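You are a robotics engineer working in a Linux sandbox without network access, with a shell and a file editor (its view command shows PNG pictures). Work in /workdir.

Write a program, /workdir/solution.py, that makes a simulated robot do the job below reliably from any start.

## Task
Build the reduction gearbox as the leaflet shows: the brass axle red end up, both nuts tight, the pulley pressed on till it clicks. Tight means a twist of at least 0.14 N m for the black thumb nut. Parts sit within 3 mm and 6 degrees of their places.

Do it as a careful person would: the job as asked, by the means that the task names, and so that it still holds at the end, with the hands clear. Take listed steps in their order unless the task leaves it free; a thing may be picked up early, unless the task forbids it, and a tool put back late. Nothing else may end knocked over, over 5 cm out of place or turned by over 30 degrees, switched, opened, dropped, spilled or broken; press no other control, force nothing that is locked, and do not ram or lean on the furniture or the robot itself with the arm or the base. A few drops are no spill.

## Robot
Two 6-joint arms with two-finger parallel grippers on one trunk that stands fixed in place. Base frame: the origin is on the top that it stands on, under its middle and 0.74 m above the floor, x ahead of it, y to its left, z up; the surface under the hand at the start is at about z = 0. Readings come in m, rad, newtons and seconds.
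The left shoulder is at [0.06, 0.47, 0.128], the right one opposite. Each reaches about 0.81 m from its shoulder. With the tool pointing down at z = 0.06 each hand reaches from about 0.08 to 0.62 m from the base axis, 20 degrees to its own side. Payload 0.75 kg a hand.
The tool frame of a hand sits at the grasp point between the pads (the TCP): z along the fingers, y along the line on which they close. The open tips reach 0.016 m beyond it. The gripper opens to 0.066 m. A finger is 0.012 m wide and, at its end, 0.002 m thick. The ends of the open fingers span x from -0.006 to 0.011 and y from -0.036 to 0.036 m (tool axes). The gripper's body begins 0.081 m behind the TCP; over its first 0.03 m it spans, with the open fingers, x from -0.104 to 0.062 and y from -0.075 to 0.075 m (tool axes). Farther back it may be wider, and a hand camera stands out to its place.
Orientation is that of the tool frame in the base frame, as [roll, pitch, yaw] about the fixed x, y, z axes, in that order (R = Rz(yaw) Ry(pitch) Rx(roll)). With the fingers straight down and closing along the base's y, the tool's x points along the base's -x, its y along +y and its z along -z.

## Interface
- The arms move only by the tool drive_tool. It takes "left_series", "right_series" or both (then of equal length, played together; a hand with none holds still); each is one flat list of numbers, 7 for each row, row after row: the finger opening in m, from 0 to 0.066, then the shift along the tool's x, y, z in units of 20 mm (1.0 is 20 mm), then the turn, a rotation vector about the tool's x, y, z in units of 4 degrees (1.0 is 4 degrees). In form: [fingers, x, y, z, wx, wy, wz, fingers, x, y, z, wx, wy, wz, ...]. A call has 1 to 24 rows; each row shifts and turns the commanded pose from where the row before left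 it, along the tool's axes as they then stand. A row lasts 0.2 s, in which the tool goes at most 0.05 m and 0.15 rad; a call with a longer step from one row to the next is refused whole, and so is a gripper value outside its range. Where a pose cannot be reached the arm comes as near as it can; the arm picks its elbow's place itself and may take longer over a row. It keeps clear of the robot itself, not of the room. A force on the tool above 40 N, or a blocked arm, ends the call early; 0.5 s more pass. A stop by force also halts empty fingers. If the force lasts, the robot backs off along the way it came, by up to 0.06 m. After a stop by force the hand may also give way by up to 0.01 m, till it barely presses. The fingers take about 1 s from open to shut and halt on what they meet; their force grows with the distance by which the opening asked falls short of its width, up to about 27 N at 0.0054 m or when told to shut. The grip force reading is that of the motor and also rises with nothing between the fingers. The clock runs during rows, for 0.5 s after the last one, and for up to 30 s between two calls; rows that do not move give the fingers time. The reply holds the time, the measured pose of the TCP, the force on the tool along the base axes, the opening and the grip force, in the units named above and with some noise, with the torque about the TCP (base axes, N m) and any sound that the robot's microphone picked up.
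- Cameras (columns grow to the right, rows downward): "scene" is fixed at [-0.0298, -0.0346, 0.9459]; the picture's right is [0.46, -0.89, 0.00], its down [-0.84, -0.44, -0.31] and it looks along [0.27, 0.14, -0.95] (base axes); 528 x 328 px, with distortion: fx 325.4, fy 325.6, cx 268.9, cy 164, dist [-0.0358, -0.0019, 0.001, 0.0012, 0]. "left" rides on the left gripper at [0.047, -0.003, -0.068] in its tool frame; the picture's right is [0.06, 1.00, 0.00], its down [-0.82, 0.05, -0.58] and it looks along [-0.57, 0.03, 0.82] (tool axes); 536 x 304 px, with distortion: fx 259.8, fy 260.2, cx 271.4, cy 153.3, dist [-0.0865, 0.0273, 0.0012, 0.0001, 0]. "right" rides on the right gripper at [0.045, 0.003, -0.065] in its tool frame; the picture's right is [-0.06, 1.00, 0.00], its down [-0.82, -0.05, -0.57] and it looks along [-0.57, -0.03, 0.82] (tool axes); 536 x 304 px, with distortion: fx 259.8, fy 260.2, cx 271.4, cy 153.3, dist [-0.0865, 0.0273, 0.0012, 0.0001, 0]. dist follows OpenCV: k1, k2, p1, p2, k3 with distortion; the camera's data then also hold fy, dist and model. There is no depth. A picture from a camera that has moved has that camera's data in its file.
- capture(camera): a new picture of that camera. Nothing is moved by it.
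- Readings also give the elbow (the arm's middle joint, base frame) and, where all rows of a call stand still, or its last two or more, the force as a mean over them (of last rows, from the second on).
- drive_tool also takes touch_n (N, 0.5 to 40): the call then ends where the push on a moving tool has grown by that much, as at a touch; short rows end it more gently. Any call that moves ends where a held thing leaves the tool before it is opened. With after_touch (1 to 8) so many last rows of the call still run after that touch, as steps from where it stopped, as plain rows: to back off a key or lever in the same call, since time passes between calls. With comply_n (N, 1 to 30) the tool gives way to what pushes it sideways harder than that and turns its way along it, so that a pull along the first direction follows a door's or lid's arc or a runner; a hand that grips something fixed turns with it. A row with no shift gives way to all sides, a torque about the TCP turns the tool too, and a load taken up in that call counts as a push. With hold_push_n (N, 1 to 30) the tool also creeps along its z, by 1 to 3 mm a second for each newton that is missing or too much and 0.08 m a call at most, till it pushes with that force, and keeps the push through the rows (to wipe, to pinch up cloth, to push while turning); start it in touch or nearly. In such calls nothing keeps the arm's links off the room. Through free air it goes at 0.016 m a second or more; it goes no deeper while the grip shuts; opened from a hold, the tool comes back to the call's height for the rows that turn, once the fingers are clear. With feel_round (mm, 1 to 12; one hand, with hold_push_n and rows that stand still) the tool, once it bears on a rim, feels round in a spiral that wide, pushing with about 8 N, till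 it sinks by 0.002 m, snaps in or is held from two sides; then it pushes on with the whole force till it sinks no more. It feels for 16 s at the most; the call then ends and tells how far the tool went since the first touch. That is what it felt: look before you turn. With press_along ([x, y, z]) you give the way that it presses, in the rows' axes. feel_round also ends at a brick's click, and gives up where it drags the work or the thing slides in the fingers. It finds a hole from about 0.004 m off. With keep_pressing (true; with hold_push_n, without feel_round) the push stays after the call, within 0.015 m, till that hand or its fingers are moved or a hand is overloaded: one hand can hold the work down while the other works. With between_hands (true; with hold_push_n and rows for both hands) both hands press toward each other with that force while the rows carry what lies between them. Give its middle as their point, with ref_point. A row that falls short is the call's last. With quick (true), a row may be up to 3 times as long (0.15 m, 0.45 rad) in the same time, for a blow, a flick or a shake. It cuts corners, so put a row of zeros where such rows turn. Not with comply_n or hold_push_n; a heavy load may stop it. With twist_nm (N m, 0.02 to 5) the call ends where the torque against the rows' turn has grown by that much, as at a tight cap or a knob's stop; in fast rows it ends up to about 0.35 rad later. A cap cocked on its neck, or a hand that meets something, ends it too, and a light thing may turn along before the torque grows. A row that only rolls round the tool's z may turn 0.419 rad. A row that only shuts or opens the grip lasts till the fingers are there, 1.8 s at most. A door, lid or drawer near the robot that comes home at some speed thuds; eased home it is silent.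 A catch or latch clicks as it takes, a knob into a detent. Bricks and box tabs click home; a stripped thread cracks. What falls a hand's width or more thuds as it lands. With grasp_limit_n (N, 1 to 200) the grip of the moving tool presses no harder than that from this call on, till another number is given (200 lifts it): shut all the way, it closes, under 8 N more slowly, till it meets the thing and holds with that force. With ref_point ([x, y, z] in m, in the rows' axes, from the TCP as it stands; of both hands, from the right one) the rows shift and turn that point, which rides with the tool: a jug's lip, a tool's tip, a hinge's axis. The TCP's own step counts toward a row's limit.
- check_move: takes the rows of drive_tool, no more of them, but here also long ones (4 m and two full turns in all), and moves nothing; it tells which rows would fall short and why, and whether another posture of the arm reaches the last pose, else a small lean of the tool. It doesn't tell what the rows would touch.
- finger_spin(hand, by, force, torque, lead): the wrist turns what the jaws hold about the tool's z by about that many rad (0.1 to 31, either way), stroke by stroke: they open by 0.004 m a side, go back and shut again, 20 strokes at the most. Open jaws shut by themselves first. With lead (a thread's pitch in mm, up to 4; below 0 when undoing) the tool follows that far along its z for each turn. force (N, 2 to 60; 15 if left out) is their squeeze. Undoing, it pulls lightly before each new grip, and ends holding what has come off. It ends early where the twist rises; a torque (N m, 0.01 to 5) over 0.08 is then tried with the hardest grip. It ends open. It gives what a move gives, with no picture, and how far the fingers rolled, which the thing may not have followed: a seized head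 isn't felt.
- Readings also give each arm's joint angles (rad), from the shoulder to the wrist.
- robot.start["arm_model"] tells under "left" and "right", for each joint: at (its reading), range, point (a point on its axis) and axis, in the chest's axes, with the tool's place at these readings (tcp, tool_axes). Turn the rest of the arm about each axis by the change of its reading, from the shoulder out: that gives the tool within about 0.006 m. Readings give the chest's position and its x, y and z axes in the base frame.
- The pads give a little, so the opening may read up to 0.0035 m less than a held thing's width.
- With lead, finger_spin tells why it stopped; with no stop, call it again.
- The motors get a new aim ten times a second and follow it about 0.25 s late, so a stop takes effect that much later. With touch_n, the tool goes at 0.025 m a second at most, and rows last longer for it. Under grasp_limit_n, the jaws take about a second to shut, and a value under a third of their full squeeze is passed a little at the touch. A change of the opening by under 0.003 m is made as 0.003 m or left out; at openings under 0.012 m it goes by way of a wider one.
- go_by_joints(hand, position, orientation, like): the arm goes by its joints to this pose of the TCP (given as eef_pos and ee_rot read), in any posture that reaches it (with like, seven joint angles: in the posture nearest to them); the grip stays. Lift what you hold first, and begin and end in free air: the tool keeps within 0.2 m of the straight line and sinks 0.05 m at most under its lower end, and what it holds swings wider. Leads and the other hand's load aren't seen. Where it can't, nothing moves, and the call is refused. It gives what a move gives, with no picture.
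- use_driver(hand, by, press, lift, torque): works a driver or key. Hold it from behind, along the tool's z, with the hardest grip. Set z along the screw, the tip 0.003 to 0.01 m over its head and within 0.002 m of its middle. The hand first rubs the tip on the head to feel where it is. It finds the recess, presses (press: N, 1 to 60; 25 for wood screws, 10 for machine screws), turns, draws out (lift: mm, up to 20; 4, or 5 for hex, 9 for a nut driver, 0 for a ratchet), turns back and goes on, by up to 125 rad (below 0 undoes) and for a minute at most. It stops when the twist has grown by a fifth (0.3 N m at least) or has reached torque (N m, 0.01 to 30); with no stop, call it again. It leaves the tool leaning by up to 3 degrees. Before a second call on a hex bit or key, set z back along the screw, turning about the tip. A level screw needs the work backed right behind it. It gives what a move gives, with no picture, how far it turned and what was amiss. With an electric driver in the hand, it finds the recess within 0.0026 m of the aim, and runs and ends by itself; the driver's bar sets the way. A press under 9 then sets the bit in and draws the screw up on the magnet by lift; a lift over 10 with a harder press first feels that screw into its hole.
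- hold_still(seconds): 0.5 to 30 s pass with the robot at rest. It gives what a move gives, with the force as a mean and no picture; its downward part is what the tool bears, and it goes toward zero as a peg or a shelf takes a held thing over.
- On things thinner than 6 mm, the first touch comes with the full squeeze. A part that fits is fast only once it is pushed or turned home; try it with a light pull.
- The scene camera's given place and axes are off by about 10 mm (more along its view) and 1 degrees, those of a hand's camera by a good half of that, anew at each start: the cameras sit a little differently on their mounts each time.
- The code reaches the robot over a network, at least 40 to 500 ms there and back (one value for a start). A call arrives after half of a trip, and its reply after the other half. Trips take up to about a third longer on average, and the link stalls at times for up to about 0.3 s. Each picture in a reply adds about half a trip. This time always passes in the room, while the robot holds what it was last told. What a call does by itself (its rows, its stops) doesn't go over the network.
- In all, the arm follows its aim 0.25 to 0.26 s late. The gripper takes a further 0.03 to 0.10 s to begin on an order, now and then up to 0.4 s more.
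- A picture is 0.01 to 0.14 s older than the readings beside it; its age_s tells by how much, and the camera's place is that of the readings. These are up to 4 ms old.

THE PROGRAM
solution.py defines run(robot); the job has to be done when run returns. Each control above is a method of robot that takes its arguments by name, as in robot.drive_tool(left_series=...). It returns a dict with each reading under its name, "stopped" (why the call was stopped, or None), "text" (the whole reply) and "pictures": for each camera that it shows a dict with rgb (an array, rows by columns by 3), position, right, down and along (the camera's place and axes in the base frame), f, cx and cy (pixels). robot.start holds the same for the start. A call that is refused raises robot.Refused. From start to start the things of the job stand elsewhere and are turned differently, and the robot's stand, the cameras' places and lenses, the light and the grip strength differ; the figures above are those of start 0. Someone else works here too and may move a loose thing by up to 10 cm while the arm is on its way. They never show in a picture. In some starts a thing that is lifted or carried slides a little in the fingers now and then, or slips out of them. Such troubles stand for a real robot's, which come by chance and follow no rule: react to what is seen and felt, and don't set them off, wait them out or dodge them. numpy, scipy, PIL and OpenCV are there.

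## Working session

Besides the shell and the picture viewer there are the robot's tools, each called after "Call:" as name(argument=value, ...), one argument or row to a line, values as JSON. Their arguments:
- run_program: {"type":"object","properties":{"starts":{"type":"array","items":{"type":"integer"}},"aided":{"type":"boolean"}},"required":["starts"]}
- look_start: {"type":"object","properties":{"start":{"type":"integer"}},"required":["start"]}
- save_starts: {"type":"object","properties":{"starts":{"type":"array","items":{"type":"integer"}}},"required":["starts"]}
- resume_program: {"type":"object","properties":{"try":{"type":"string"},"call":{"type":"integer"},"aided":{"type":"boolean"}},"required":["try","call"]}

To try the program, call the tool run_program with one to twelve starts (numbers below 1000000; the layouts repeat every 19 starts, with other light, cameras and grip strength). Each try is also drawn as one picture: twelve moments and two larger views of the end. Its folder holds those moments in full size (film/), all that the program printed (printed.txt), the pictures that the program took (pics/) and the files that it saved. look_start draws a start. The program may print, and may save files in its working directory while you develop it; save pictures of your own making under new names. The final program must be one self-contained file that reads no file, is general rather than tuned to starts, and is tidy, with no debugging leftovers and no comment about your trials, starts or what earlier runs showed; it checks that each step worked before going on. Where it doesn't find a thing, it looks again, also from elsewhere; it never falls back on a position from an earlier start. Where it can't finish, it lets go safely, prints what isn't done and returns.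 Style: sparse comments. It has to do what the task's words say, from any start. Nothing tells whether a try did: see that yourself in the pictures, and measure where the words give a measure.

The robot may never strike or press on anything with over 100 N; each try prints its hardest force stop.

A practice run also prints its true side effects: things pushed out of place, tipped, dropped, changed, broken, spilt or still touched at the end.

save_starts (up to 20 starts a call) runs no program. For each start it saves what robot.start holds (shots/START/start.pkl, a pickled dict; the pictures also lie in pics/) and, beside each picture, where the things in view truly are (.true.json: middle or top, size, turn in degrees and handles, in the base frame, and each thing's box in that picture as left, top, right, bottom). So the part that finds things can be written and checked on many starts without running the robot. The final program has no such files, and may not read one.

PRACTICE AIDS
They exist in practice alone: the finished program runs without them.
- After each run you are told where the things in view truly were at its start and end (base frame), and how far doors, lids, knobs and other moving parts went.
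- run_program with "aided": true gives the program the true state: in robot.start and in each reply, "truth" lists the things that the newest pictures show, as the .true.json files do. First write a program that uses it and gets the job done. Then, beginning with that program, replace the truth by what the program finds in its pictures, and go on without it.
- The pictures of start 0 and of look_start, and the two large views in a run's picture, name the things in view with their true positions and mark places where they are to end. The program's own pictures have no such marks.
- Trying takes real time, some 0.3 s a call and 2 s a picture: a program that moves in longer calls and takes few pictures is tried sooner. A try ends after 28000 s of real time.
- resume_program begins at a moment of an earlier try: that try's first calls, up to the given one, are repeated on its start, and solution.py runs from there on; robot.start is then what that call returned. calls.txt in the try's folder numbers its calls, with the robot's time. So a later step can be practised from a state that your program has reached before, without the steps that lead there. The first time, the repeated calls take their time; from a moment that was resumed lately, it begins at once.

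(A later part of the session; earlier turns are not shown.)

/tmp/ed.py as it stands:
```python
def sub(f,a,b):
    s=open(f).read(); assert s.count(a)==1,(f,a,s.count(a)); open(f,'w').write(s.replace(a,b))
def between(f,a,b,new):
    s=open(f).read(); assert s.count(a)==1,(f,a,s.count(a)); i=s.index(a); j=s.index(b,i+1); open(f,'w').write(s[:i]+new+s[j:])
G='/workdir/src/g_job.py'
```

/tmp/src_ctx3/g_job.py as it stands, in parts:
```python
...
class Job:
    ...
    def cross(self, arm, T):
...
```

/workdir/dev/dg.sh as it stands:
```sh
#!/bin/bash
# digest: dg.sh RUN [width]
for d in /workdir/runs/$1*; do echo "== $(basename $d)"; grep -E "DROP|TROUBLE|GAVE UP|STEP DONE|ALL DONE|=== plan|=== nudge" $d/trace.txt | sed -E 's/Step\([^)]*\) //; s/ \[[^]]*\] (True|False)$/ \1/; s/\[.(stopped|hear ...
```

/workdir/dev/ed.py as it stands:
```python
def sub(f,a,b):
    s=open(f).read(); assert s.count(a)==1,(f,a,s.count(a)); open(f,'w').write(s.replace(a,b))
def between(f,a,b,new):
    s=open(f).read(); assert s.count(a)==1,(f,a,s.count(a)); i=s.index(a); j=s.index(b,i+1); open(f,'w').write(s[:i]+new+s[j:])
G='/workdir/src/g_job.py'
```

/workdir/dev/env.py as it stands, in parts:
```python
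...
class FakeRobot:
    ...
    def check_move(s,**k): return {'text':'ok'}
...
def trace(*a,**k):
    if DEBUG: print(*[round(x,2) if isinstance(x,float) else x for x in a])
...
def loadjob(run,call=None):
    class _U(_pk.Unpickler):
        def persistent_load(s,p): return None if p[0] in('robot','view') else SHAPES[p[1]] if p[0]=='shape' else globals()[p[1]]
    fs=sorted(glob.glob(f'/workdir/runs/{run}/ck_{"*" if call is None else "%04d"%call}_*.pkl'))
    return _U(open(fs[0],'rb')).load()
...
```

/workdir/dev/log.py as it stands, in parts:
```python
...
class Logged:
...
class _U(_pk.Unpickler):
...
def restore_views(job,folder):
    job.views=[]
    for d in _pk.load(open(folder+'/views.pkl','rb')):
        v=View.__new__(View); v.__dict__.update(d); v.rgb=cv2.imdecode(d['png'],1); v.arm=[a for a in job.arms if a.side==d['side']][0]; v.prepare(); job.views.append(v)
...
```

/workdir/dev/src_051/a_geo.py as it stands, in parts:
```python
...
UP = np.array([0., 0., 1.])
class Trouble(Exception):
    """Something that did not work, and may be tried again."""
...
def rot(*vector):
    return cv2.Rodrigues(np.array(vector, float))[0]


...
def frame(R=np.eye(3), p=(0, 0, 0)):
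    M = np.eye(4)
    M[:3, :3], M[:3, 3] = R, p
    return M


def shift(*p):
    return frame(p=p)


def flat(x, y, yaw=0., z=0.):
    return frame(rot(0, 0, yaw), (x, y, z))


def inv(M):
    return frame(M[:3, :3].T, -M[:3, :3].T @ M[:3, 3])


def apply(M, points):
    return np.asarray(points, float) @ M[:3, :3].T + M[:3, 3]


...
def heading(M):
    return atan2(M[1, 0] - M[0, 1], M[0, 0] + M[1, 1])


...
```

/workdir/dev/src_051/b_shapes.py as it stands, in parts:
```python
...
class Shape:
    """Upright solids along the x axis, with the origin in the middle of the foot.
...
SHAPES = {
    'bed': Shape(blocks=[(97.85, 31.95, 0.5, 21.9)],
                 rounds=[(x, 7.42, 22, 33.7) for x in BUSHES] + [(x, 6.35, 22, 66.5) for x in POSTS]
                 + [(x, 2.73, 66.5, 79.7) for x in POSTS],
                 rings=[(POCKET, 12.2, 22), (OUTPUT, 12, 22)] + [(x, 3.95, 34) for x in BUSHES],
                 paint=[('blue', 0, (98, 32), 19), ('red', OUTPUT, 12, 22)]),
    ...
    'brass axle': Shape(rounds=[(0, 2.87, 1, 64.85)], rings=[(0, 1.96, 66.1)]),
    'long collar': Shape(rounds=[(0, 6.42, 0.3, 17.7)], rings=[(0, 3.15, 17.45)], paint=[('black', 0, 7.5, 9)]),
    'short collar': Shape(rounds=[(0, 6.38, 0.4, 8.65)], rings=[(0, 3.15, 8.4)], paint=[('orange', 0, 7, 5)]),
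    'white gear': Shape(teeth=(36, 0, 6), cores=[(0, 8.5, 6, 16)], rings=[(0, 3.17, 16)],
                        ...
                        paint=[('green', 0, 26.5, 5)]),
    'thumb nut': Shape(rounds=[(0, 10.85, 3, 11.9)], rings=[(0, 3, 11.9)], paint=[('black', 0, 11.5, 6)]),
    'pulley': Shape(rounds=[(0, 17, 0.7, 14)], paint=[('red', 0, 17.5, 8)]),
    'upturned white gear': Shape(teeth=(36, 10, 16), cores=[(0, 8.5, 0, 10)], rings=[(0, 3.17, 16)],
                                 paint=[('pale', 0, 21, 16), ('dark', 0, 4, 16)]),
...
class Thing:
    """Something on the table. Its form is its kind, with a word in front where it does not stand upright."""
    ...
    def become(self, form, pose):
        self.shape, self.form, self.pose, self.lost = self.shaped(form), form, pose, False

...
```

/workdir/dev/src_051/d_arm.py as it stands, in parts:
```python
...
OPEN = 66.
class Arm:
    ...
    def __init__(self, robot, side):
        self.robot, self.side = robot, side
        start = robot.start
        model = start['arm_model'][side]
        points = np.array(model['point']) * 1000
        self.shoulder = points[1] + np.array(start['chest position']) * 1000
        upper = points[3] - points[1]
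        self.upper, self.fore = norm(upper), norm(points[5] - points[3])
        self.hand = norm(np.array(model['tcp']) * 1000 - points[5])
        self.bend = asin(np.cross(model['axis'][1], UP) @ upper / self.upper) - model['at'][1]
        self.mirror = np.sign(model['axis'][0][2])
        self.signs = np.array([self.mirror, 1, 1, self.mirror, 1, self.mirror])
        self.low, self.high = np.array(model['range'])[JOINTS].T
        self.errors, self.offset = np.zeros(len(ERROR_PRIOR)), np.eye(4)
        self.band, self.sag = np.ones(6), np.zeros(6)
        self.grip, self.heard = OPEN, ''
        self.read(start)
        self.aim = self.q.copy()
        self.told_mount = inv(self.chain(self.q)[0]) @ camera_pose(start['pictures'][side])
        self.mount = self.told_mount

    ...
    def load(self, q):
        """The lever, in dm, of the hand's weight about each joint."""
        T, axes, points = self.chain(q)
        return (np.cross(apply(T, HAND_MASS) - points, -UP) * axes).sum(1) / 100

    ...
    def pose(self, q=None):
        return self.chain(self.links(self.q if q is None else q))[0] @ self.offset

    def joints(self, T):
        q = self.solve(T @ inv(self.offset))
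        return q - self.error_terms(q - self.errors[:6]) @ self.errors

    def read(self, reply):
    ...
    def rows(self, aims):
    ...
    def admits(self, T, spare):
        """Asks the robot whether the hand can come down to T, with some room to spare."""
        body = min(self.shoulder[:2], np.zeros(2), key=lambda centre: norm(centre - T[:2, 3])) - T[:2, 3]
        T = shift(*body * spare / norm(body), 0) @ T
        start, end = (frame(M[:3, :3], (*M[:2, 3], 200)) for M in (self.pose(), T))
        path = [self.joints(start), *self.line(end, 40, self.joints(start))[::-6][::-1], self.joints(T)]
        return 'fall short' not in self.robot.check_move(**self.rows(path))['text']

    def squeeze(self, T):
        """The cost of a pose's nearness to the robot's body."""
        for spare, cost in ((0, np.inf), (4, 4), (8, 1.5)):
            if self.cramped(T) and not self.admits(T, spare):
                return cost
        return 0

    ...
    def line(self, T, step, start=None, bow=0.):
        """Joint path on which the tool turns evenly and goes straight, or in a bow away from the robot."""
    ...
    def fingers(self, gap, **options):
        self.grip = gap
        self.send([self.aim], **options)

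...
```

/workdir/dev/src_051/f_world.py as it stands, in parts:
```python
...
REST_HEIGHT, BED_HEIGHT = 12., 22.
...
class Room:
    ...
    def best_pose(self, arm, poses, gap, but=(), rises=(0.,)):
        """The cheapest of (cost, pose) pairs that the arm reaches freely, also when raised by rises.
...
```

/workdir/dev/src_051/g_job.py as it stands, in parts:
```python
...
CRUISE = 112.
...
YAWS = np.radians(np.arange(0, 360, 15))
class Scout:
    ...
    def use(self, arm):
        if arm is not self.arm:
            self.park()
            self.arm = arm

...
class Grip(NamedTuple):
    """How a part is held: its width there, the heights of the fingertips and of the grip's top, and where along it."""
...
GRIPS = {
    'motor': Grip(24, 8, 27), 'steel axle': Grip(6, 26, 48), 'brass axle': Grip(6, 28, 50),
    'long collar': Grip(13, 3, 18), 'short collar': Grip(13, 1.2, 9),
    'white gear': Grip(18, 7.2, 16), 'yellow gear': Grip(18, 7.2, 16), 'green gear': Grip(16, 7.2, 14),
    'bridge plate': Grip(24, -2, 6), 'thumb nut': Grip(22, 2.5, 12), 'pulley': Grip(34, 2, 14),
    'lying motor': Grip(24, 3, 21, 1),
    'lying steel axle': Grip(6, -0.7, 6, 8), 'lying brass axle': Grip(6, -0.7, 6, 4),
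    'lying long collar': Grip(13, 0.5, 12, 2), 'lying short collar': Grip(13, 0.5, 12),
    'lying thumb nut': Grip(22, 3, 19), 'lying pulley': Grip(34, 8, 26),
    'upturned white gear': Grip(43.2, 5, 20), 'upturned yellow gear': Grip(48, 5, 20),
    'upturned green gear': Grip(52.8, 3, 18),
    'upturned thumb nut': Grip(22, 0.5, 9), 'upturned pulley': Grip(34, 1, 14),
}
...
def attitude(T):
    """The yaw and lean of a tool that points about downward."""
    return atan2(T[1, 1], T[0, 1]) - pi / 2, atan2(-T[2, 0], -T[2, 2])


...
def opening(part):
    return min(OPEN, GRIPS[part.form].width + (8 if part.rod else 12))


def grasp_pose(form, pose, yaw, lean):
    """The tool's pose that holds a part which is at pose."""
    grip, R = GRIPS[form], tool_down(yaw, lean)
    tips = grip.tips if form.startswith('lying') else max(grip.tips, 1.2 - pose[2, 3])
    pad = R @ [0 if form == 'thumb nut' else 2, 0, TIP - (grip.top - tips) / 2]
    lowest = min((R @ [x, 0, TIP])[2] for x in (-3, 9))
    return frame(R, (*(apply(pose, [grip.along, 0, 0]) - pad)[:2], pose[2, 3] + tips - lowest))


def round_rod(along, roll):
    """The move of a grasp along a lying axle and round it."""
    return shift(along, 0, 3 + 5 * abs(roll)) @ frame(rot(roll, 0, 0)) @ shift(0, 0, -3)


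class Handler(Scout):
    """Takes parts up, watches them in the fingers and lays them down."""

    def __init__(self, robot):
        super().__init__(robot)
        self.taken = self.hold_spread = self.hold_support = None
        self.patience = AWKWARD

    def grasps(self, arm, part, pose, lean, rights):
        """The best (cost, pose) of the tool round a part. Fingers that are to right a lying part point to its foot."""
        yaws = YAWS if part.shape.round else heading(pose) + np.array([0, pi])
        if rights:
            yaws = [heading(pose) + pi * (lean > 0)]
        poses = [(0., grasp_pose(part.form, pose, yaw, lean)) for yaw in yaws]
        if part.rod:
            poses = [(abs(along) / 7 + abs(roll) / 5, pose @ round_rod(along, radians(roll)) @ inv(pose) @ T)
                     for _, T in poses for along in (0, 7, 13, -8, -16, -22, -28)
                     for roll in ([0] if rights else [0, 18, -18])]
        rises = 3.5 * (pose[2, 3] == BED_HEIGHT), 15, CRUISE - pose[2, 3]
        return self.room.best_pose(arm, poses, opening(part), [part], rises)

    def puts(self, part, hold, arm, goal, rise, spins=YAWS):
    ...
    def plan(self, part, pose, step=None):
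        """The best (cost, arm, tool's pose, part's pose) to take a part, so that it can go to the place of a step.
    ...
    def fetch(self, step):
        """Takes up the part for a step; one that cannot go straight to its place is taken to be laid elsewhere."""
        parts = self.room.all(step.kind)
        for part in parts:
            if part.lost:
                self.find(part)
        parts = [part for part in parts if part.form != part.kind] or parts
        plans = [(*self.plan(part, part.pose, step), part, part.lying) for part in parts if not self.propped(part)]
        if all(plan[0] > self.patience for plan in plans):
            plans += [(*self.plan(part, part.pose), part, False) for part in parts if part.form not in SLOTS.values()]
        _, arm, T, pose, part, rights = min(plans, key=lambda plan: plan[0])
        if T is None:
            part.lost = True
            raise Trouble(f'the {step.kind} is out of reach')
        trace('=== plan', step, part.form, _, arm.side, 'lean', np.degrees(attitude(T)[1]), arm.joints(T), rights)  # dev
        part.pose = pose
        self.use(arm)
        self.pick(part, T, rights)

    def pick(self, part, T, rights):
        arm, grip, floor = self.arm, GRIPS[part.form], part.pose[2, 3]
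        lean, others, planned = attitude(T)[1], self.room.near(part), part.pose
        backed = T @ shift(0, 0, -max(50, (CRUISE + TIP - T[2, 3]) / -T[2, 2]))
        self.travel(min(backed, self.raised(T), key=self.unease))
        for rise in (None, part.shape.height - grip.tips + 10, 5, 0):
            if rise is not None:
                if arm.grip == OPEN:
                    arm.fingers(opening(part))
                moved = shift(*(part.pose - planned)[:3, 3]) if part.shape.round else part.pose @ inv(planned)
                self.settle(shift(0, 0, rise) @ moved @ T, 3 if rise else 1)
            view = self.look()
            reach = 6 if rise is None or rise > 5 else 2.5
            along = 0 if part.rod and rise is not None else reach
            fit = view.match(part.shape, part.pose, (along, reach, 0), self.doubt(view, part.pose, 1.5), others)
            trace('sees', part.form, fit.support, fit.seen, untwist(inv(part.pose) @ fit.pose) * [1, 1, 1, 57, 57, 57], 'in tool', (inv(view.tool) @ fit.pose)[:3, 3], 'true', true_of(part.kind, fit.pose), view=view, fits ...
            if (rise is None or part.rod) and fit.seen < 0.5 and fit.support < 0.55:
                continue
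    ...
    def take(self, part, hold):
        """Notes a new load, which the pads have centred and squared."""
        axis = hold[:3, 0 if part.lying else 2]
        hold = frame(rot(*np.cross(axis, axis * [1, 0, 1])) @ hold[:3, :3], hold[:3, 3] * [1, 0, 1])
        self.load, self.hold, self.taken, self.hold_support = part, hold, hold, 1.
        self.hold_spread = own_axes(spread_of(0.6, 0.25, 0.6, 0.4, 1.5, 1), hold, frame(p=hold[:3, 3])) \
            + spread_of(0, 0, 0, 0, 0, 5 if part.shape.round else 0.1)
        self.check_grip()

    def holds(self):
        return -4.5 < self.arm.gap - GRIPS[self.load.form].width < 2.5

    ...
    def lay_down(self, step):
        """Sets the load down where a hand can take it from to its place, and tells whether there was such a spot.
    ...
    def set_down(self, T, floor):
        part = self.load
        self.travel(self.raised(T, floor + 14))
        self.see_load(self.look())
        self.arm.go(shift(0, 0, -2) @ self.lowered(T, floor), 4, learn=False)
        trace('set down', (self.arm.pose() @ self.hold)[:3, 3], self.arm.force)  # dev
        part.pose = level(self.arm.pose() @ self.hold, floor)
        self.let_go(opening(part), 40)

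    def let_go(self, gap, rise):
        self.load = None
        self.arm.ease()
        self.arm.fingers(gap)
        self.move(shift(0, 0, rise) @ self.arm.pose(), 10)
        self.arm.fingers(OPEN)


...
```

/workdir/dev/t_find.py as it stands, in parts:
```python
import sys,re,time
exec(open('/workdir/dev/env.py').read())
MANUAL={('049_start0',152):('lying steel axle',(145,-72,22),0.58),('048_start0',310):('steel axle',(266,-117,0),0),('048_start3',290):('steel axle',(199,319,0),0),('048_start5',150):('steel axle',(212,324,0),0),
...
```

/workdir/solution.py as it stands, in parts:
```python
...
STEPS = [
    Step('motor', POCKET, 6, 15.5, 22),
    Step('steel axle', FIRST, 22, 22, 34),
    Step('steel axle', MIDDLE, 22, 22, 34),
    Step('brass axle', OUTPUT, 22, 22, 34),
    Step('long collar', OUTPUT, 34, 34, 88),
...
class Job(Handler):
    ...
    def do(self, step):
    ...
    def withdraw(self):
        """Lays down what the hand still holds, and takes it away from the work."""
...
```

```bash
cd /workdir && cat > /tmp/e1.py <<'EOF'
exec(open('dev/ed.py').read())
B='/workdir/src/b_shapes.py'; D='/workdir/src/d_arm.py'
sub(B,"""    'upturned white gear':""","""    'upturned motor': Shape(rounds=[(0, 11.65, 8.4, 35.7)], cores=[(0, 9, 0, 8.4)], paint=[('black', 0, 11.5, 36)]),
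    'upturned white gear':""")
sub(G,"""    'upturned green gear': Grip(52.8, 3, 18),
""","""    'upturned green gear': Grip(52.8, 3, 18), 'upturned motor': Grip(24, 14, 33),
""")
sub(D,"""        self.grip, self.heard = OPEN, ''
""","""        self.grip, self.heard, self.admitted = OPEN, '', {}
""")
between(D,"""        start, end = (frame(M[:3, :3], (*M[:2, 3], 200))""","    def squeeze",'''        key = tuple((T[:3] * [30, 30, 30, 0.5]).round().flat)
        if key not in self.admitted:
            start, end = (frame(M[:3, :3], (*M[:2, 3], 200)) for M in (self.pose(), T))
            path = [self.joints(start), *self.line(end, 40, self.joints(start))[::-6][::-1], self.joints(T)]
            self.admitted[key] = 'fall short' not in self.robot.check_move(**self.rows(path))['text']
        return self.admitted[key]

''')
between(G,"def round_rod","class Handler",'''def moved_grasp(T, pose, along, roll, radius):
    """A grasp moved along the x axis of a part that is at pose, and rolled round its middle."""
    roll = radians(roll)
    move = shift(along, 0, radius + (radius + 2) * abs(roll)) @ frame(rot(roll, 0, 0)) @ shift(0, 0, -radius)
    return pose @ move @ inv(pose) @ T


def makeshifts(part):
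    """Grasps for where there is little room, as (width, poses): off the middle, rolled, or by a lying part's ends."""
    def poses(pose, turns, reach, rolls):
        return [(abs(lean) / 16 + 3 * abs(share) + abs(roll) / 10,
                 moved_grasp(grasp_pose(part.form, pose, heading(pose) + turn, radians(lean)),
                             pose @ flat(0, 0, turn), share * reach, roll, part.shape.height / 2))
                for turn, lean, share, roll in itertools.product(turns, range(-32, 33, 16), (0, .5, -.5, 1, -1), rolls)]

    grip, upright = GRIPS[part.form], SHAPES[part.kind]
    if not part.lying:
        return [(grip.width, poses(part.pose, YAWS, 4, [0]) if upright.round else poses(part.pose, (0, pi), 60, [0]))]
    ends = poses(part.pose @ shift(-grip.along, 0, 0), (pi / 2, -pi / 2), upright.radius, [0])
    return [(grip.width, poses(part.pose, (0, pi), 0.4 * upright.height + 1, (0, 20, -20))),
            (upright.height, [] if part.rod else ends)]


''')
sub(G,"""            poses = [(abs(along) / 7 + abs(roll) / 5, pose @ round_rod(along, radians(roll)) @ inv(pose) @ T)
""","""            poses = [(abs(along) / 7 + abs(roll) / 5, moved_grasp(T, pose, along, roll, 3))
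""")
sub(G,"""        self.taken = self.hold_spread = self.hold_support = None
""","""        self.width = self.taken = self.hold_spread = self.hold_support = None
""")
between(G,"""        if T is None:
            part.lost = True
            raise Trouble(f'the {step.kind} is out of reach')""","""        arm, grip, floor = self.arm""",'''        if T is None:
            return self.take_out(part, step)
        trace('=== plan', step, part.form, _, arm.side, 'lean', np.degrees(attitude(T)[1]), arm.joints(T), rights)  # dev
        part.pose, self.width = pose, GRIPS[part.form].width
        self.use(arm)
        self.pick(part, T, opening(part), rights)

    def take_out(self, part, step):
        """Lays a part that is close to something in the open, by whatever grasp there is room for."""
        options = [(*self.room.best_pose(arm, poses, round(width + 6), [part], rises_from(part.pose)), arm, width)
                   for (width, poses), arm in itertools.product(makeshifts(part), self.arms)]
        _, T, arm, self.width = min(options, key=lambda option: option[0])
        if T is None:
            part.lost = True
            raise Trouble(f'the {part.kind} is out of reach')
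        trace('=== nudge', part.form, _, arm.side, self.width, 'lean', np.degrees(attitude(T)[1]), (inv(T) @ part.pose)[:3, 3])  # dev
        self.use(arm)
        self.pick(part, T, self.width + 6, False)
        self.lay_down(step)

    def pick(self, part, T, gap, rights):
''')
sub(G,"""        rises = 3.5 * (pose[2, 3] == BED_HEIGHT), 15, CRUISE - pose[2, 3]
        return self.room.best_pose(arm, poses, opening(part), [part], rises)
""","""        return self.room.best_pose(arm, poses, opening(part), [part], rises_from(pose))
""")
sub(G,"""def grasp_pose(form""",'''def rises_from(pose):
    """The heights above a grasp at which the hand needs room."""
    return 3.5 * (pose[2, 3] == BED_HEIGHT), 15, CRUISE - pose[2, 3]


def grasp_pose(form''')
sub(G,"""                    arm.fingers(opening(part))
                moved""","""                    arm.fingers(gap)
                moved""")
sub(G,"""        hold = frame(rot(*np.cross(axis, axis * [1, 0, 1])) @ hold[:3, :3], hold[:3, 3] * [1, 0, 1])
""","""        hold = frame(rot(*np.cross(axis, axis * [1, 0, 1])) @ hold[:3, :3], hold[:3, 3])
        hold[1, 3] -= apply(hold, UP * part.shape.height / 2)[1]
""")
sub(G,"self.arm.gap - GRIPS[self.load.form].width < 2.5","self.arm.gap - self.width < 2.5")
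sub(G,"self.let_go(opening(part), 40)","self.let_go(max(opening(part), self.width + 8), 40)")
EOF
python3 /tmp/e1.py && cat > /tmp/t6.py <<'EOF'
import sys,time; sys.argv=['x']; exec(open('/workdir/dev/env.py').read())
job=loadjob('051_start6',None)
for a in job.arms: a.robot=FakeRobot(None); a.admitted={}
bed=job.bed; print(bed.pose[:3,3],np.degrees(heading(bed.pose)))
job.room.things=[bed]; bed.pose=flat(280,60,radians(-80))
for form in ['lying motor','lying long collar','lying short collar','lying thumb nut','lying pulley','short collar','long collar','motor','thumb nut','lying steel axle']:
    kind=form.replace('lying ','')
    row=[]
    for side in (1,-1):
      for ang in ((0,20,45,70,90,135,180,225,270) if 'lying' in form else (0,)):
        p=Thing(kind,np.eye(4)); p.become(form,flat(0,0,radians(ang)))
        pts=apply(p.pose,p.shape.points); y=(32+0.0-(side*pts[:,1]).min())*side
        p.pose=bed.pose@flat(10,y,radians(ang)); job.room.things=[bed,p]
        t=time.time()
        c=job.plan(p,p.pose)[0]
        if np.isfinite(c): row.append('p'); continue
        o=min([(job.room.best_pose(a,ps,round(w+6),[p],rises_from(p.pose))[0],w) for (w,ps),a in itertools.product(makeshifts(p),job.arms)])
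        row.append('X' if not np.isfinite(o[0]) else ('S' if o[1]==GRIPS[form].width else 'E')+'%.0f'%o[0])
    print(form,row,round(time.time()-t,1))
EOF
timeout 550 python3 /tmp/t6.py
```

```text
[157.27 133.03   0.  ] 117.06779998916333
lying motor ['E2', 'E4', 'S4', 'p', 'p', 'S4', 'E2', 'S5', 'p', 'E2', 'E4', 'S5', 'p', 'p', 'S5', 'E2', 'S4', 'p'] 0.0
lying long collar ['E5', 'E7', 'S8', 'S5', 'p', 'S8', 'E5', 'X', 'p', 'E5', 'E7', 'S9', 'S6', 'p', 'S9', 'E5', 'S7', 'p'] 0.1
lying short collar ['E5', 'E7', 'X', 'X', 'S7', 'X', 'E5', 'X', 'S7', 'E5', 'E7', 'X', 'X', 'S7', 'X', 'E5', 'X', 'S7'] 0.6
lying thumb nut ['E2', 'E4', 'E8', 'X', 'S6', 'X', 'E2', 'E6', 'S6', 'E3', 'E4', 'E7', 'S9', 'S5', 'E6', 'E3', 'E8', 'S5'] 0.5
lying pulley ['E0', 'E2', 'E3', 'S5', 'S4', 'E3', 'E0', 'E3', 'S4', 'E0', 'E2', 'E3', 'S5', 'S4', 'E3', 'E0', 'E3', 'S4'] 0.4
short collar ['S5', 'S5'] 2.3
long collar ['S6', 'S6'] 2.4
motor ['p', 'p'] 0.5
thumb nut ['p', 'p'] 0.4
lying steel axle ['X', 'p', 'p', 'p', 'p', 'p', 'X', 'p', 'p', 'X', 'p', 'p', 'p', 'p', 'p', 'X', 'p', 'p'] 0.1
```

```bash
cd /workdir && cat > /tmp/e2.py <<'EOF'
exec(open('dev/ed.py').read())
between(G,"    ends = poses(part.pose @ shift(-grip.along","class Handler",'''    ends = poses(part.pose @ shift(-grip.along, 0, 0), (pi / 2, -pi / 2), max(5, upright.radius), (0, 15, -15))
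    sides = poses(part.pose, (0, pi), 0.4 * upright.height + 2, (0, 15, -15, 30, -30))
    return [(grip.width, sides), (upright.height, ends * (upright.height + 6 < OPEN))]


''')
EOF
python3 /tmp/e2.py; timeout 550 python3 /tmp/t6.py
```

```text
[157.27 133.03   0.  ] 117.06779998916333
lying motor ['E2', 'E4', 'S4', 'p', 'p', 'S4', 'E2', 'S4', 'p', 'E2', 'E4', 'S5', 'p', 'p', 'S4', 'E2', 'S4', 'p'] 0.0
lying long collar ['E5', 'E7', 'S8', 'S5', 'p', 'S7', 'E5', 'S10', 'p', 'E5', 'E7', 'S9', 'S5', 'p', 'S9', 'E5', 'S7', 'p'] 0.1
lying short collar ['E5', 'E7', 'X', 'X', 'S6', 'X', 'E5', 'X', 'S6', 'E5', 'E7', 'X', 'X', 'S6', 'X', 'E5', 'X', 'S6'] 0.9
lying thumb nut ['E2', 'E4', 'E8', 'S11', 'S5', 'E9', 'E2', 'E6', 'S5', 'E3', 'E4', 'E7', 'S8', 'S5', 'E6', 'E3', 'E7', 'S5'] 0.8
lying pulley ['E0', 'E2', 'E3', 'S5', 'S4', 'E3', 'E0', 'E3', 'S4', 'E0', 'E2', 'E3', 'S4', 'S4', 'E3', 'E0', 'E3', 'S4'] 0.7
short collar ['S5', 'S5'] 2.3
long collar ['S6', 'S6'] 2.5
motor ['p', 'p'] 0.5
thumb nut ['p', 'p'] 0.4
lying steel axle ['E7', 'p', 'p', 'p', 'p', 'p', 'E7', 'p', 'p', 'E7', 'p', 'p', 'p', 'p', 'p', 'E7', 'p', 'p'] 0.1
```

```bash
cd /workdir && cat > /tmp/e3.py <<'EOF'
exec(open('dev/ed.py').read())
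sub(G,"max(5, upright.radius), (0, 15, -15))","max(5, upright.radius), [0])")
sub(G,"(0, 15, -15, 30, -30))","(0, 20, -20))")
sub(G,"""    move = shift(along, 0, radius + (radius + 2) * abs(roll)) @ frame(rot(roll, 0, 0)) @ shift(0, 0, -radius)
""","""    move = frame(rot(roll, 0, 0), (along, 0, radius)) @ shift(0, 0, (4 + radius / 3) * abs(roll) - radius)
""")
EOF
python3 /tmp/e3.py; timeout 550 python3 /tmp/t6.py; for s in 5 6 10 16; do ls runs/051_start$s/ck_* | tail -32 | xargs -n1 basename | tr '\n' ' '; echo; dev/dg.sh 051_start$s | tail -7; done; cat build.sh; cat dev/x_few.py
```

```text
[157.27 133.03   0.  ] 117.06779998916333
lying motor ['E2', 'E4', 'S4', 'p', 'p', 'S4', 'E2', 'S4', 'p', 'E2', 'E4', 'S5', 'p', 'p', 'S4', 'E2', 'S4', 'p'] 0.0
lying long collar ['E5', 'E7', 'S7', 'S5', 'p', 'S7', 'E5', 'S9', 'p', 'E5', 'E7', 'S8', 'S5', 'p', 'S8', 'E5', 'S7', 'p'] 0.1
lying short collar ['E5', 'E7', 'X', 'X', 'S6', 'X', 'E5', 'X', 'S6', 'E5', 'E7', 'X', 'X', 'S6', 'X', 'E5', 'X', 'S6'] 0.6
lying thumb nut ['E2', 'E4', 'E8', 'X', 'S5', 'X', 'E2', 'E6', 'S5', 'E3', 'E4', 'E7', 'S8', 'S5', 'E6', 'E3', 'E8', 'S5'] 0.5
lying pulley ['E0', 'E2', 'E3', 'S7', 'S4', 'E3', 'E0', 'E3', 'S4', 'E0', 'E2', 'E3', 'S6', 'S4', 'E3', 'E0', 'E3', 'S4'] 0.4
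short collar ['S5', 'S5'] 2.2
long collar ['S6', 'S6'] 2.3
motor ['p', 'p'] 0.5
thumb nut ['p', 'p'] 0.4
lying steel axle ['E7', 'p', 'p', 'p', 'p', 'p', 'E7', 'p', 'p', 'E7', 'p', 'p', 'p', 'p', 'p', 'E7', 'p', 'p'] 0.1
ck_0074_step.pkl ck_0089_step.pkl ck_0093_recovered.pkl ck_0106_step.pkl ck_0110_recovered.pkl ck_0123_step.pkl ck_0127_recovered.pkl ck_0140_step.pkl ck_0144_recovered.pkl ck_0157_step.pkl ck_0161_recovered.pkl ck_0175_step.pkl ck_0179_recovered.pkl ck_0193_step.pkl ck_0197_recovered.pkl ck_0210_step.pkl ck_0214_recovered.pkl ck_0227_step.pkl ck_0231_recovered.pkl ck_0245_step.pkl ck_0249_recovered.pkl ck_0263_step.pkl ck_0267_recovered.pkl ck_0280_step.pkl ck_0284_recovered.pkl ck_0297_step.pkl ck_0301_recovered.pkl 
== 051_start5
[89] DROP motor [254.2   3.5  32.7] 
[89] TROUBLE forced slip 
[106] TROUBLE the motor is out of reach 
   x13
[316] GAVE UP the motor could not be fitted
ck_0167_step.pkl ck_0204_step.pkl ck_0220_step.pkl ck_0224_recovered.pkl ck_0275_step.pkl ck_0315_step.pkl ck_0329_step.pkl ck_0333_recovered.pkl ck_0342_step.pkl ck_0346_recovered.pkl ck_0355_step.pkl ck_0359_recovered.pkl ck_0369_step.pkl ck_0373_recovered.pkl ck_0383_step.pkl ck_0387_recovered.pkl ck_0396_step.pkl ck_0400_recovered.pkl ck_0410_step.pkl ck_0414_recovered.pkl ck_0424_step.pkl ck_0428_recovered.pkl ck_0438_step.pkl ck_0442_recovered.pkl ck_0454_step.pkl ck_0458_recovered.pkl ck_0468_step.pkl ck_0472_recovered.pkl ck_0483_step.pkl ck_0487_recovered.pkl ck_0497_step.pkl ck_0501_recovered.pkl 
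[315] STEP DONE brass axle
[315] === plan long collar 0.67 left lean 0.00 False
[329] DROP long collar [247.3  81.2 112.3] 
[329] TROUBLE forced slip 
[342] TROUBLE the long collar is out of reach 
   x13
[517] GAVE UP the long collar could not be fitted
ck_0226_step.pkl ck_0239_step.pkl ck_0243_recovered.pkl ck_0277_step.pkl ck_0320_step.pkl ck_0357_step.pkl ck_0418_step.pkl ck_0422_recovered.pkl ck_0431_step.pkl ck_0435_recovered.pkl ck_0445_step.pkl ck_0449_recovered.pkl ck_0459_step.pkl ck_0463_recovered.pkl ck_0476_step.pkl ck_0480_recovered.pkl ck_0489_step.pkl ck_0493_recovered.pkl ck_0503_step.pkl ck_0507_recovered.pkl ck_0517_step.pkl ck_0521_recovered.pkl ck_0531_step.pkl ck_0535_recovered.pkl ck_0545_step.pkl ck_0549_recovered.pkl ck_0558_step.pkl ck_0562_recovered.pkl ck_0571_step.pkl ck_0575_recovered.pkl ck_0584_step.pkl ck_0588_recovered.pkl 
[357] STEP DONE brass axle
[401] === plan long collar 4.46 left lean 16.00 False
[418] DROP long collar [266.  -15.8 122.2] 
[418] TROUBLE forced slip 
[431] TROUBLE the long collar is out of reach 
   x13
[597] GAVE UP the long collar could not be fitted
ck_0334_step.pkl ck_0375_step.pkl ck_0390_step.pkl ck_0394_recovered.pkl ck_0454_step.pkl ck_0494_step.pkl ck_0511_step.pkl ck_0515_recovered.pkl ck_0525_step.pkl ck_0529_recovered.pkl ck_0539_step.pkl ck_0543_recovered.pkl ck_0554_step.pkl ck_0558_recovered.pkl ck_0569_step.pkl ck_0573_recovered.pkl ck_0583_step.pkl ck_0587_recovered.pkl ck_0598_step.pkl ck_0602_recovered.pkl ck_0613_step.pkl ck_0617_recovered.pkl ck_0627_step.pkl ck_0631_recovered.pkl ck_0641_step.pkl ck_0645_recovered.pkl ck_0656_step.pkl ck_0660_recovered.pkl ck_0671_step.pkl ck_0675_recovered.pkl ck_0685_step.pkl ck_0689_recovered.pkl 
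[494] STEP DONE long collar
[494] === plan short collar 1.86 left lean 8.00 False
[511] DROP short collar [276.2 138.7 110.6] 
[511] TROUBLE forced slip 
[525] TROUBLE the short collar is out of reach 
   x13
[699] GAVE UP the short collar could not be fitted
#!/bin/bash
# build.sh final | build.sh [try call [extra.py]]
cd /workdir
if [ "$1" = final ]; then cat src/*.py | grep -v '# dev$' > solution.py
else cat src/*.py dev/log.py $3 > solution.py; [ -n "$2" ] && echo "RESUME=('$1',$2)" >> solution.py; fi
python -m py_compile solution.py && wc -l solution.py

def main(job):
    for k in range(N_STEPS):
        job.do(STEPS[job.done]); job.done+=1
    job.withdraw(); trace('ALL DONE')
N_STEPS=1
```

```bash
cd /workdir && cat dev/log.py; for s in 14 8; do dev/dg.sh 050_start$s | tail -5;  done; ls runs/050_start14/ck* runs/050_start8/ck* | head -70 | xargs -n1 basename | tr '\n' ' '
```

```text
import pickle as _pk, time as _tm, os as _os
np.set_printoptions(suppress=True,linewidth=250,precision=1)
_LOG=[None,0]
def sounds(arm):
    return [l for l in arm.reply['text'].split('\n') if l and not l.startswith(('left','right','chest','clock','stops so'))] or ''
_TFS=[]
def _TF():
    if not _LOG[0]: return None
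    if not _TFS: _TFS.append(open('trace.txt','w'))
    return _TFS[0]
def trace(*a,view=None,fits=()):
    tag=f'[{_LOG[0].n}]' if _LOG[0] else ''
    print(tag,*[f'{x:.2f}' if isinstance(x,(float,np.floating)) else x for x in a],flush=True,file=_TF())
    if view is not None and _LOG[0]:
        im=cv2.resize(view.rgb,None,fx=2,fy=2,interpolation=cv2.INTER_CUBIC) if getattr(view,'im',None) is None else view.im
        for shape,pose,others in fits:
            e=view.outline(shape,pose,others)[0]
            for u in view.project(apply(inv(view.camera)@pose,e[:,:3])): cv2.circle(im,(int((u[0]+.5)*2),int((u[1]+.5)*2)),1,(255,0,255),-1)
        view.im=im; cv2.imwrite(f'v{_LOG[0].n:04d}.jpg',im[:,:,::-1])
class Logged:
    def __init__(self, robot):
        self._r=robot; self.start=robot.start; self.Refused=robot.Refused; self.last_truth=[]
        self._f=open('log.pkl','wb'); self.n=0; self.t0=_tm.time(); _LOG[0]=self
        self._put('start',{},robot.start,0)
    def _put(self,name,k,r,dt):
        q=dict(r)
        if q.get('pictures'):
            self.last_truth=q.get('truth') or []
            q['pictures']={c:dict(p,rgb=None,png=cv2.imencode('.png',p['rgb'])[1].tobytes()) for c,p in q['pictures'].items()}
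        _pk.dump((name,k,q,dt),self._f); self._f.flush()
    def __getattr__(self,name):
        def call(**k):
            if _tm.time()-self.t0>LIMIT: raise SystemExit('dev time limit')
            t=_tm.time(); r=getattr(self._r,name)(**k); self.n+=1
            self._put(name,k,r,_tm.time()-t); return r
        return call

_NAMES={'gearbox bed':'bed','pinion motor':'motor','short steel axle':'steel axle','long output axle':'brass axle','white nylon gear':'white gear','yellow nylon gear':'yellow gear','green nylon gear':'green gear','black thumb nut':'thumb nut','output pulley':'pulley'}
def true_of(kind,pose):
    c=[t for t in _LOG[0].last_truth if _NAMES.get(t['name'],t['name'])==kind]
    if not c: return None
    t=min(c,key=lambda t:norm(np.array(t['centre'][:2])*1000-pose[:2,3]))
    return f"{[round(1000*v) for v in t['centre'][:2]]} foot {t['foot_top_z'][0]*1000:.0f} tilt {t['tilt']}"
class _P(_pk.Pickler):
    def persistent_id(s,o):
        if isinstance(o,Logged): return ('robot',)
        if isinstance(o,type) and globals().get(o.__name__) is o and o.__module__==__name__: return ('cls',o.__name__)
        if isinstance(o,View): return ('view',[v is o for v in _JOB[0].views].index(True))
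        if isinstance(o,(Shape,Tipped)):
            for k,v in SHAPES.items():
                if v is o: return ('shape',k)
            for k,v in globals().items():
                if v is o: return ('cls',k)
class _U(_pk.Unpickler):
    def persistent_load(s,p): return None if p[0]=='view' else _LOG[0] if p[0]=='robot' else SHAPES[p[1]] if p[0]=='shape' else globals()[p[1]]
def sample(tag,view,kind,pose,others):
    with open('samples.pkl','ab') as f: _pk.dump((_LOG[0].n,tag,kind,pose,[(t.kind,t.pose) for t in others]),f)
def checkpoint(job,tag,**k):
    job.ck=dict(k,tag=tag); _JOB[0]=job
    if not _os.path.exists('views.pkl'):
        _pk.dump([dict(side=v.arm.side,png=cv2.imencode('.png',v.rgb)[1],**{n:getattr(v,n) for n in ('gap','q','focal','centre','lens','size')}) for v in job.views],open('views.pkl','wb'))
    with open(f'ck_{_LOG[0].n:04d}_{tag}.pkl','wb') as f: _P(f).dump(job)
_JOB=[None]
def restore_views(job,folder):
    job.views=[]
    for d in _pk.load(open(folder+'/views.pkl','rb')):
        v=View.__new__(View); v.__dict__.update(d); v.rgb=cv2.imdecode(d['png'],1); v.arm=[a for a in job.arms if a.side==d['side']][0]; v.prepare(); job.views.append(v)
LIMIT,RESUME=9000,None
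def run(robot):
    robot=Logged(robot)
    if RESUME:
        import glob
        robot.n=RESUME[1]
        job=_U(open(sorted(glob.glob(f'/workdir/runs/{RESUME[0]}/ck_{RESUME[1]:04d}_*.pkl'))[-1],'rb')).load()
        restore_views(job,f'/workdir/runs/{RESUME[0]}')
    else:
        job=Job(robot); job.survey()
    try: main(job)
    except (Trouble,Impasse) as e: trace('GAVE UP',e); job.withdraw()

def main(job):
    job.build(); job.withdraw(); trace('ALL DONE', job.arm.reply['clock'], _tm.time()-_LOG[0].t0)
== 050_start14
[92] DROP motor way [148.7  99.3  87.6] 
[114] TROUBLE the motor is out of reach 
   x12
[804] GAVE UP the motor was not found
[546] === plan bridge plate 3.28 left lean 16.00 False
[566] DROP bridge plate bed [380.6 361.4 104.1] 
[576] TROUBLE the bridge plate is out of reach 
   x14
[707] GAVE UP the bridge plate could not be fitted
ck_0074_step.pkl ck_0096_step.pkl ck_0114_step.pkl ck_0118_recovered.pkl ck_0209_step.pkl ck_0213_recovered.pkl ck_0306_step.pkl ck_0310_recovered.pkl ck_0325_step.pkl ck_0329_recovered.pkl ck_0431_step.pkl ck_0435_recovered.pkl ck_0448_step.pkl ck_0452_recovered.pkl ck_0543_step.pkl ck_0547_recovered.pkl ck_0561_step.pkl ck_0565_recovered.pkl ck_0580_step.pkl ck_0584_recovered.pkl ck_0598_step.pkl ck_0602_recovered.pkl ck_0617_step.pkl ck_0621_recovered.pkl ck_0635_step.pkl ck_0639_recovered.pkl ck_0118_step.pkl ck_0189_step.pkl ck_0229_step.pkl ck_0266_step.pkl ck_0301_step.pkl ck_0340_step.pkl ck_0391_step.pkl ck_0413_step.pkl ck_0461_step.pkl ck_0502_step.pkl ck_0546_step.pkl ck_0570_step.pkl ck_0576_step.pkl ck_0580_recovered.pkl ck_0586_step.pkl ck_0590_recovered.pkl ck_0596_step.pkl ck_0600_recovered.pkl ck_0606_step.pkl ck_0610_recovered.pkl ck_0616_step.pkl ck_0620_recovered.pkl ck_0627_step.pkl ck_0631_recovered.pkl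 ck_0637_step.pkl ck_0641_recovered.pkl ck_0647_step.pkl ck_0651_recovered.pkl ck_0657_step.pkl ck_0661_recovered.pkl ck_0667_step.pkl ck_0671_recovered.pkl ck_0677_step.pkl ck_0681_recovered.pkl ck_0687_step.pkl ck_0691_recovered.pkl ck_0697_step.pkl ck_0701_recovered.pkl 
```

```bash
cd /workdir && cat > dev/x_multi.py <<'EOF'

def run(robot):
    import glob
    robot=Logged(robot); best=None
    for r,c in RESUMES:
        job=_U(open(sorted(glob.glob(f'/workdir/runs/{r}/ck_{c:04d}_*.pkl'))[-1],'rb')).load()
        a=job.arm; d=norm(np.array(a.reply[a.side+'_joint angles'])-robot.start[a.side+'_joint angles'])+abs(a.reply['clock']-robot.start['clock'])/1000
        if best is None or d<best[0]: best=d,r,c,job
    _,r,robot.n,job=best; restore_views(job,f'/workdir/runs/{r}'); trace('resumed',r,best[0])
    for a in job.arms: a.__dict__.setdefault('admitted',{})
    try:
        for k in range(N_STEPS): job.do(STEPS[job.done]); job.done+=1; trace('STEP DONE')
        job.withdraw(); trace('ALL DONE')
    except (Trouble,Impasse) as e: trace('GAVE UP',e); job.withdraw()
N_STEPS=1
EOF
cat > dev/multi.sh <<'EOF'
#!/bin/bash
# multi.sh run:call ...
cd /workdir; cat src/*.py dev/log.py dev/x_multi.py > solution.py
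echo "RESUMES=[$(for a in "$@"; do echo -n "('${a%:*}',${a#*:}),"; done)]" >> solution.py; python -m py_compile solution.py && tail -1 solution.py
EOF
chmod +x dev/multi.sh; dev/multi.sh 051_start5:93 051_start6:333 051_start10:422 051_start16:515 051_start0:94 050_start14:96 050_start8:570
```

```text
RESUMES=[('051_start5',93),('051_start6',333),('051_start10',422),('051_start16',515),('051_start0',94),('050_start14',96),('050_start8',570),]
```

Call:
resume_program(
  try="051_start5",
  call=93,
)

```text
start 5: the program ran to its end; ended at 375 s after 137 calls; force stops 0; side effects: none; picture: runs/052_start5/film.png
truly, at the start (base frame, m): gearbox bed middle [0.2, 0.07, 0.041], turned -175.0 degrees; pinion motor middle [0.255, -0.092, 0.018], turned -25.0 degrees; short collar middle [0.464, 0.033, 0.005], turned -81.0 degrees; long collar middle [0.206, 0.007, 0.009], turned 156.0 degrees; white nylon gear middle [0.33, -0.175, 0.008], turned -179.0 degrees; yellow nylon gear middle [0.136, 0.169, 0.008], turned 30.0 degrees; green nylon gear middle [0.443, 0.345, 0.007], turned -53.0 degrees; bridge plate middle [0.415, 0.0, 0.015], turned -90.0 degrees; black thumb nut middle [0.353, -0.016, 0.006], turned 18.0 degrees; output pulley middle [0.192, -0.179, 0.007], turned 78.0 degrees; leaflet middle [0.627, 0.019, 0.133], turned -88.0 degrees; tall spacer middle [0.345, -0.335, 0.014], turned -90.0 degrees; brass thumb nut middle [0.41, -0.334, 0.008], turned -90.0 degrees; long battery cell middle [0.273, -0.365, 0.012], turned -90.0 degrees; long battery cell middle [0.227, -0.365, 0.012], turned -90.0 degrees
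truly, at the end (base frame, m): gearbox bed middle [0.2, 0.07, 0.041], turned -175.0 degrees; pinion motor middle [0.255, 0.075, 0.024], turned -109.0 degrees; long collar middle [0.206, 0.007, 0.009], turned 156.0 degrees; white nylon gear middle [0.33, -0.175, 0.008], turned -179.0 degrees; yellow nylon gear middle [0.136, 0.169, 0.008], turned 30.0 degrees; green nylon gear middle [0.443, 0.345, 0.007], turned -53.0 degrees; bridge plate middle [0.415, 0.0, 0.015], turned -90.0 degrees; black thumb nut middle [0.434, -0.166, 0.006], turned 81.0 degrees; black thumb nut middle [0.354, -0.016, 0.006], turned 18.0 degrees; output pulley middle [0.192, -0.179, 0.007], turned 78.0 degrees; yellow drive motor middle [0.245, -0.465, 0.011], turned -90.0 degrees; drive wheel middle [0.365, -0.46, 0.03], turned 90.0 degrees; long battery cell middle [0.273, -0.365, 0.012], turned -90.0 degrees; tall spacer middle [0.345, -0.385, 0.014], turned -90.0 degrees; long battery cell middle [0.227, -0.365, 0.012], turned -90.0 degrees; robot chassis middle [0.31, -0.61, 0.042], turned -90.0 degrees
```

Call:
resume_program(
  try="051_start6",
  call=333,
)

```text
start 6: the program ran to its end; ended at 798 s after 140 calls; force stops 0; side effects: none; picture: runs/053_start6/film.png
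truly, at the start (base frame, m): gearbox bed middle [0.16, 0.133, 0.041], turned 117.0 degrees; pinion motor middle [0.283, -0.013, 0.018], turned -123.0 degrees; long collar middle [0.305, 0.04, 0.009], turned -62.0 degrees; white nylon gear middle [0.331, 0.097, 0.008], turned 73.0 degrees; yellow nylon gear middle [0.401, 0.218, 0.008], turned 174.0 degrees; green nylon gear middle [0.444, 0.393, 0.007], turned -30.0 degrees; bridge plate middle [0.415, 0.05, 0.015], turned -90.0 degrees; black thumb nut middle [0.27, 0.097, 0.006], turned 92.0 degrees; black thumb nut middle [0.23, -0.023, 0.006], turned 108.0 degrees; output pulley middle [0.47, 0.101, 0.007], turned 11.0 degrees; drive wheel middle [0.365, -0.41, 0.03], turned 90.0 degrees; robot chassis middle [0.31, -0.56, 0.042], turned -90.0 degrees; brass thumb nut middle [0.41, -0.34, 0.008], turned -90.0 degrees; tall spacer middle [0.345, -0.335, 0.014], turned -90.0 degrees; yellow drive motor middle [0.245, -0.415, 0.011], turned -90.0 degrees; brass thumb nut middle [0.41, -0.284, 0.008], turned -90.0 degrees
truly, at the end (base frame, m): gearbox bed middle [0.16, 0.133, 0.041], turned 117.0 degrees; pinion motor middle [0.185, 0.083, 0.024], turned -55.0 degrees; short steel axle middle [0.156, 0.139, 0.049], turned -97.0 degrees; long output axle middle [0.14, 0.171, 0.055], turned -129.0 degrees; long collar middle [0.14, 0.17, 0.043], turned -18.0 degrees; white nylon gear middle [0.337, 0.194, 0.008], turned 75.0 degrees; yellow nylon gear middle [0.401, 0.218, 0.008], turned 174.0 degrees; green nylon gear middle [0.444, 0.393, 0.007], turned -30.0 degrees; bridge plate middle [0.415, 0.05, 0.015], turned -90.0 degrees; black thumb nut middle [0.27, 0.097, 0.006], turned 92.0 degrees; black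 thumb nut middle [0.23, -0.023, 0.006], turned 108.0 degrees; output pulley middle [0.47, 0.101, 0.007], turned 11.0 degrees; robot chassis middle [0.31, -0.56, 0.042], turned -90.0 degrees; yellow drive motor middle [0.245, -0.415, 0.011], turned -90.0 degrees; drive wheel middle [0.365, -0.41, 0.03], turned 90.0 degrees; tall spacer middle [0.345, -0.335, 0.014], turned -90.0 degrees
long collar: the long collar slid in the fingers
```

Call:
resume_program(
  try="051_start0",
  call=94,
)

```text
start 0: the program ran to its end; ended at 438 s after 147 calls; force stops 0; side effects: none; picture: runs/054_start0/film.png
truly, at the start (base frame, m): gearbox bed middle [0.193, -0.076, 0.041], turned -177.0 degrees; pinion motor middle [0.263, 0.371, 0.018], turned -79.0 degrees; short collar middle [0.479, 0.175, 0.005], turned -52.0 degrees; white nylon gear middle [0.307, -0.212, 0.008], turned 140.0 degrees; yellow nylon gear middle [0.489, -0.007, 0.008], turned 86.0 degrees; green nylon gear middle [0.268, 0.138, 0.007], turned 87.0 degrees; bridge plate middle [0.415, 0.0, 0.015], turned -90.0 degrees; black thumb nut middle [0.488, -0.068, 0.006], turned 140.0 degrees; black thumb nut middle [0.263, 0.063, 0.006], turned -143.0 degrees; output pulley middle [0.235, -0.2, 0.007], turned 14.0 degrees; leaflet middle [0.634, 0.03, 0.133], turned -90.0 degrees; brass thumb nut middle [0.41, -0.334, 0.008], turned -90.0 degrees; long battery cell middle [0.227, -0.365, 0.012], turned -90.0 degrees; brass thumb nut middle [0.41, -0.39, 0.008], turned -90.0 degrees
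truly, at the end (base frame, m): gearbox bed middle [0.193, -0.076, 0.041], turned -177.0 degrees; pinion motor middle [0.247, -0.073, 0.024], turned -8.0 degrees; white nylon gear middle [0.307, -0.212, 0.008], turned 140.0 degrees; yellow nylon gear middle [0.489, -0.007, 0.008], turned 86.0 degrees; green nylon gear middle [0.268, 0.138, 0.007], turned 87.0 degrees; bridge plate middle [0.415, 0.0, 0.015], turned -90.0 degrees; black thumb nut middle [0.488, -0.068, 0.006], turned 140.0 degrees; black thumb nut middle [0.263, 0.063, 0.006], turned -143.0 degrees; output pulley middle [0.235, -0.2, 0.007], turned 14.0 degrees; yellow drive motor middle [0.245, -0.465, 0.011], turned -90.0 degrees; drive wheel middle [0.365, -0.46, 0.03], turned 90.0 degrees; long battery cell middle [0.273, -0.365, 0.012], turned -90.0 degrees; robot chassis middle [0.31, -0.61, 0.042], turned -90.0 degrees; tall spacer middle [0.345, -0.385, 0.014], turned -90.0 degrees; long battery cell middle [0.227, -0.365, 0.012], turned -90.0 degrees; tall spacer middle [0.345, -0.335, 0.014], turned -90.0 degrees
motor: the motor is not where it was
```

Call:
resume_program(
  try="051_start10",
  call=422,
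)

```text
start 10: the program ran to its end; ended at 773 s after 103 calls; force stops 0; side effects: none; picture: runs/055_start10/film.png
truly, at the start (base frame, m): gearbox bed middle [0.256, -0.061, 0.041], turned 82.0 degrees; pinion motor middle [0.107, 0.164, 0.018], turned 169.0 degrees; short collar middle [0.256, 0.138, 0.005], turned -122.0 degrees; white nylon gear middle [0.155, -0.149, 0.008], turned -119.0 degrees; yellow nylon gear middle [0.426, -0.035, 0.008], turned 61.0 degrees; green nylon gear middle [0.365, 0.113, 0.007], turned 79.0 degrees; bridge plate middle [0.365, -0.05, 0.015], turned -90.0 degrees; black thumb nut middle [0.137, -0.022, 0.006], turned 74.0 degrees; black thumb nut middle [0.19, 0.136, 0.006], turned -64.0 degrees; output pulley middle [0.25, -0.279, 0.007], turned -150.0 degrees; leaflet middle [0.573, -0.004, 0.133], turned -89.0 degrees; tall spacer middle [0.295, -0.385, 0.014], turned -90.0 degrees; brass thumb nut middle [0.36, -0.384, 0.008], turned -90.0 degrees
truly, at the end (base frame, m):
```

Call:
resume_program(
  try="051_start16",
  call=515,
)

```text
start 16: the program ran to its end; ended at 912 s after 107 calls; force stops 0; side effects: none; picture: runs/056_start16/film.png
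truly, at the start (base frame, m): gearbox bed middle [0.271, 0.149, 0.041], turned -84.0 degrees; pinion motor middle [0.11, -0.055, 0.018], turned 171.0 degrees; short steel axle middle [0.18, 0.273, 0.031], turned -90.0 degrees; short steel axle middle [0.18, 0.235, 0.031], turned -90.0 degrees; long output axle middle [0.18, 0.197, 0.037], turned -90.0 degrees; short collar middle [0.178, -0.072, 0.005], turned -58.0 degrees; long collar middle [0.222, -0.107, 0.009], turned 164.0 degrees; white nylon gear middle [0.162, -0.177, 0.008], turned 55.0 degrees; yellow nylon gear middle [0.363, 0.152, 0.008], turned 1.0 degrees; green nylon gear middle [0.154, 0.113, 0.007], turned -148.0 degrees; bridge plate middle [0.363, -0.05, 0.015], turned -92.0 degrees; black thumb nut middle [0.272, -0.019, 0.006], turned 76.0 degrees; black thumb nut middle [0.343, -0.202, 0.006], turned -26.0 degrees; output pulley middle [0.263, -0.236, 0.007], turned 115.0 degrees; leaflet middle [0.551, -0.032, 0.133], turned -88.0 degrees; brass thumb nut middle [0.36, -0.384, 0.008], turned -90.0 degrees
truly, at the end (base frame, m): gearbox bed middle [0.272, 0.149, 0.041], turned -84.0 degrees; pinion motor middle [0.266, 0.204, 0.024], turned -24.0 degrees; short steel axle middle [0.272, 0.142, 0.049], turned 52.0 degrees; short steel axle middle [0.269, 0.174, 0.049], turned -9.0 degrees; long output axle middle [0.276, 0.107, 0.055], turned -85.0 degrees; short collar middle [0.273, 0.142, 0.039], turned 39.0 degrees; long collar middle [0.276, 0.107, 0.043], turned -138.0 degrees; white nylon gear middle [0.162, -0.177, 0.008], turned 55.0 degrees; yellow nylon gear middle [0.363, 0.152, 0.008], turned 1.0 degrees; green nylon gear middle [0.154, 0.113, 0.007], turned -148.0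 degrees; bridge plate middle [0.363, -0.05, 0.015], turned -92.0 degrees; black thumb nut middle [0.272, -0.019, 0.006], turned 76.0 degrees; black thumb nut middle [0.343, -0.202, 0.006], turned -26.0 degrees; output pulley middle [0.263, -0.236, 0.007], turned 115.0 degrees; drive wheel middle [0.315, -0.51, 0.03], turned 90.0 degrees; tall spacer middle [0.295, -0.435, 0.014], turned -90.0 degrees
```

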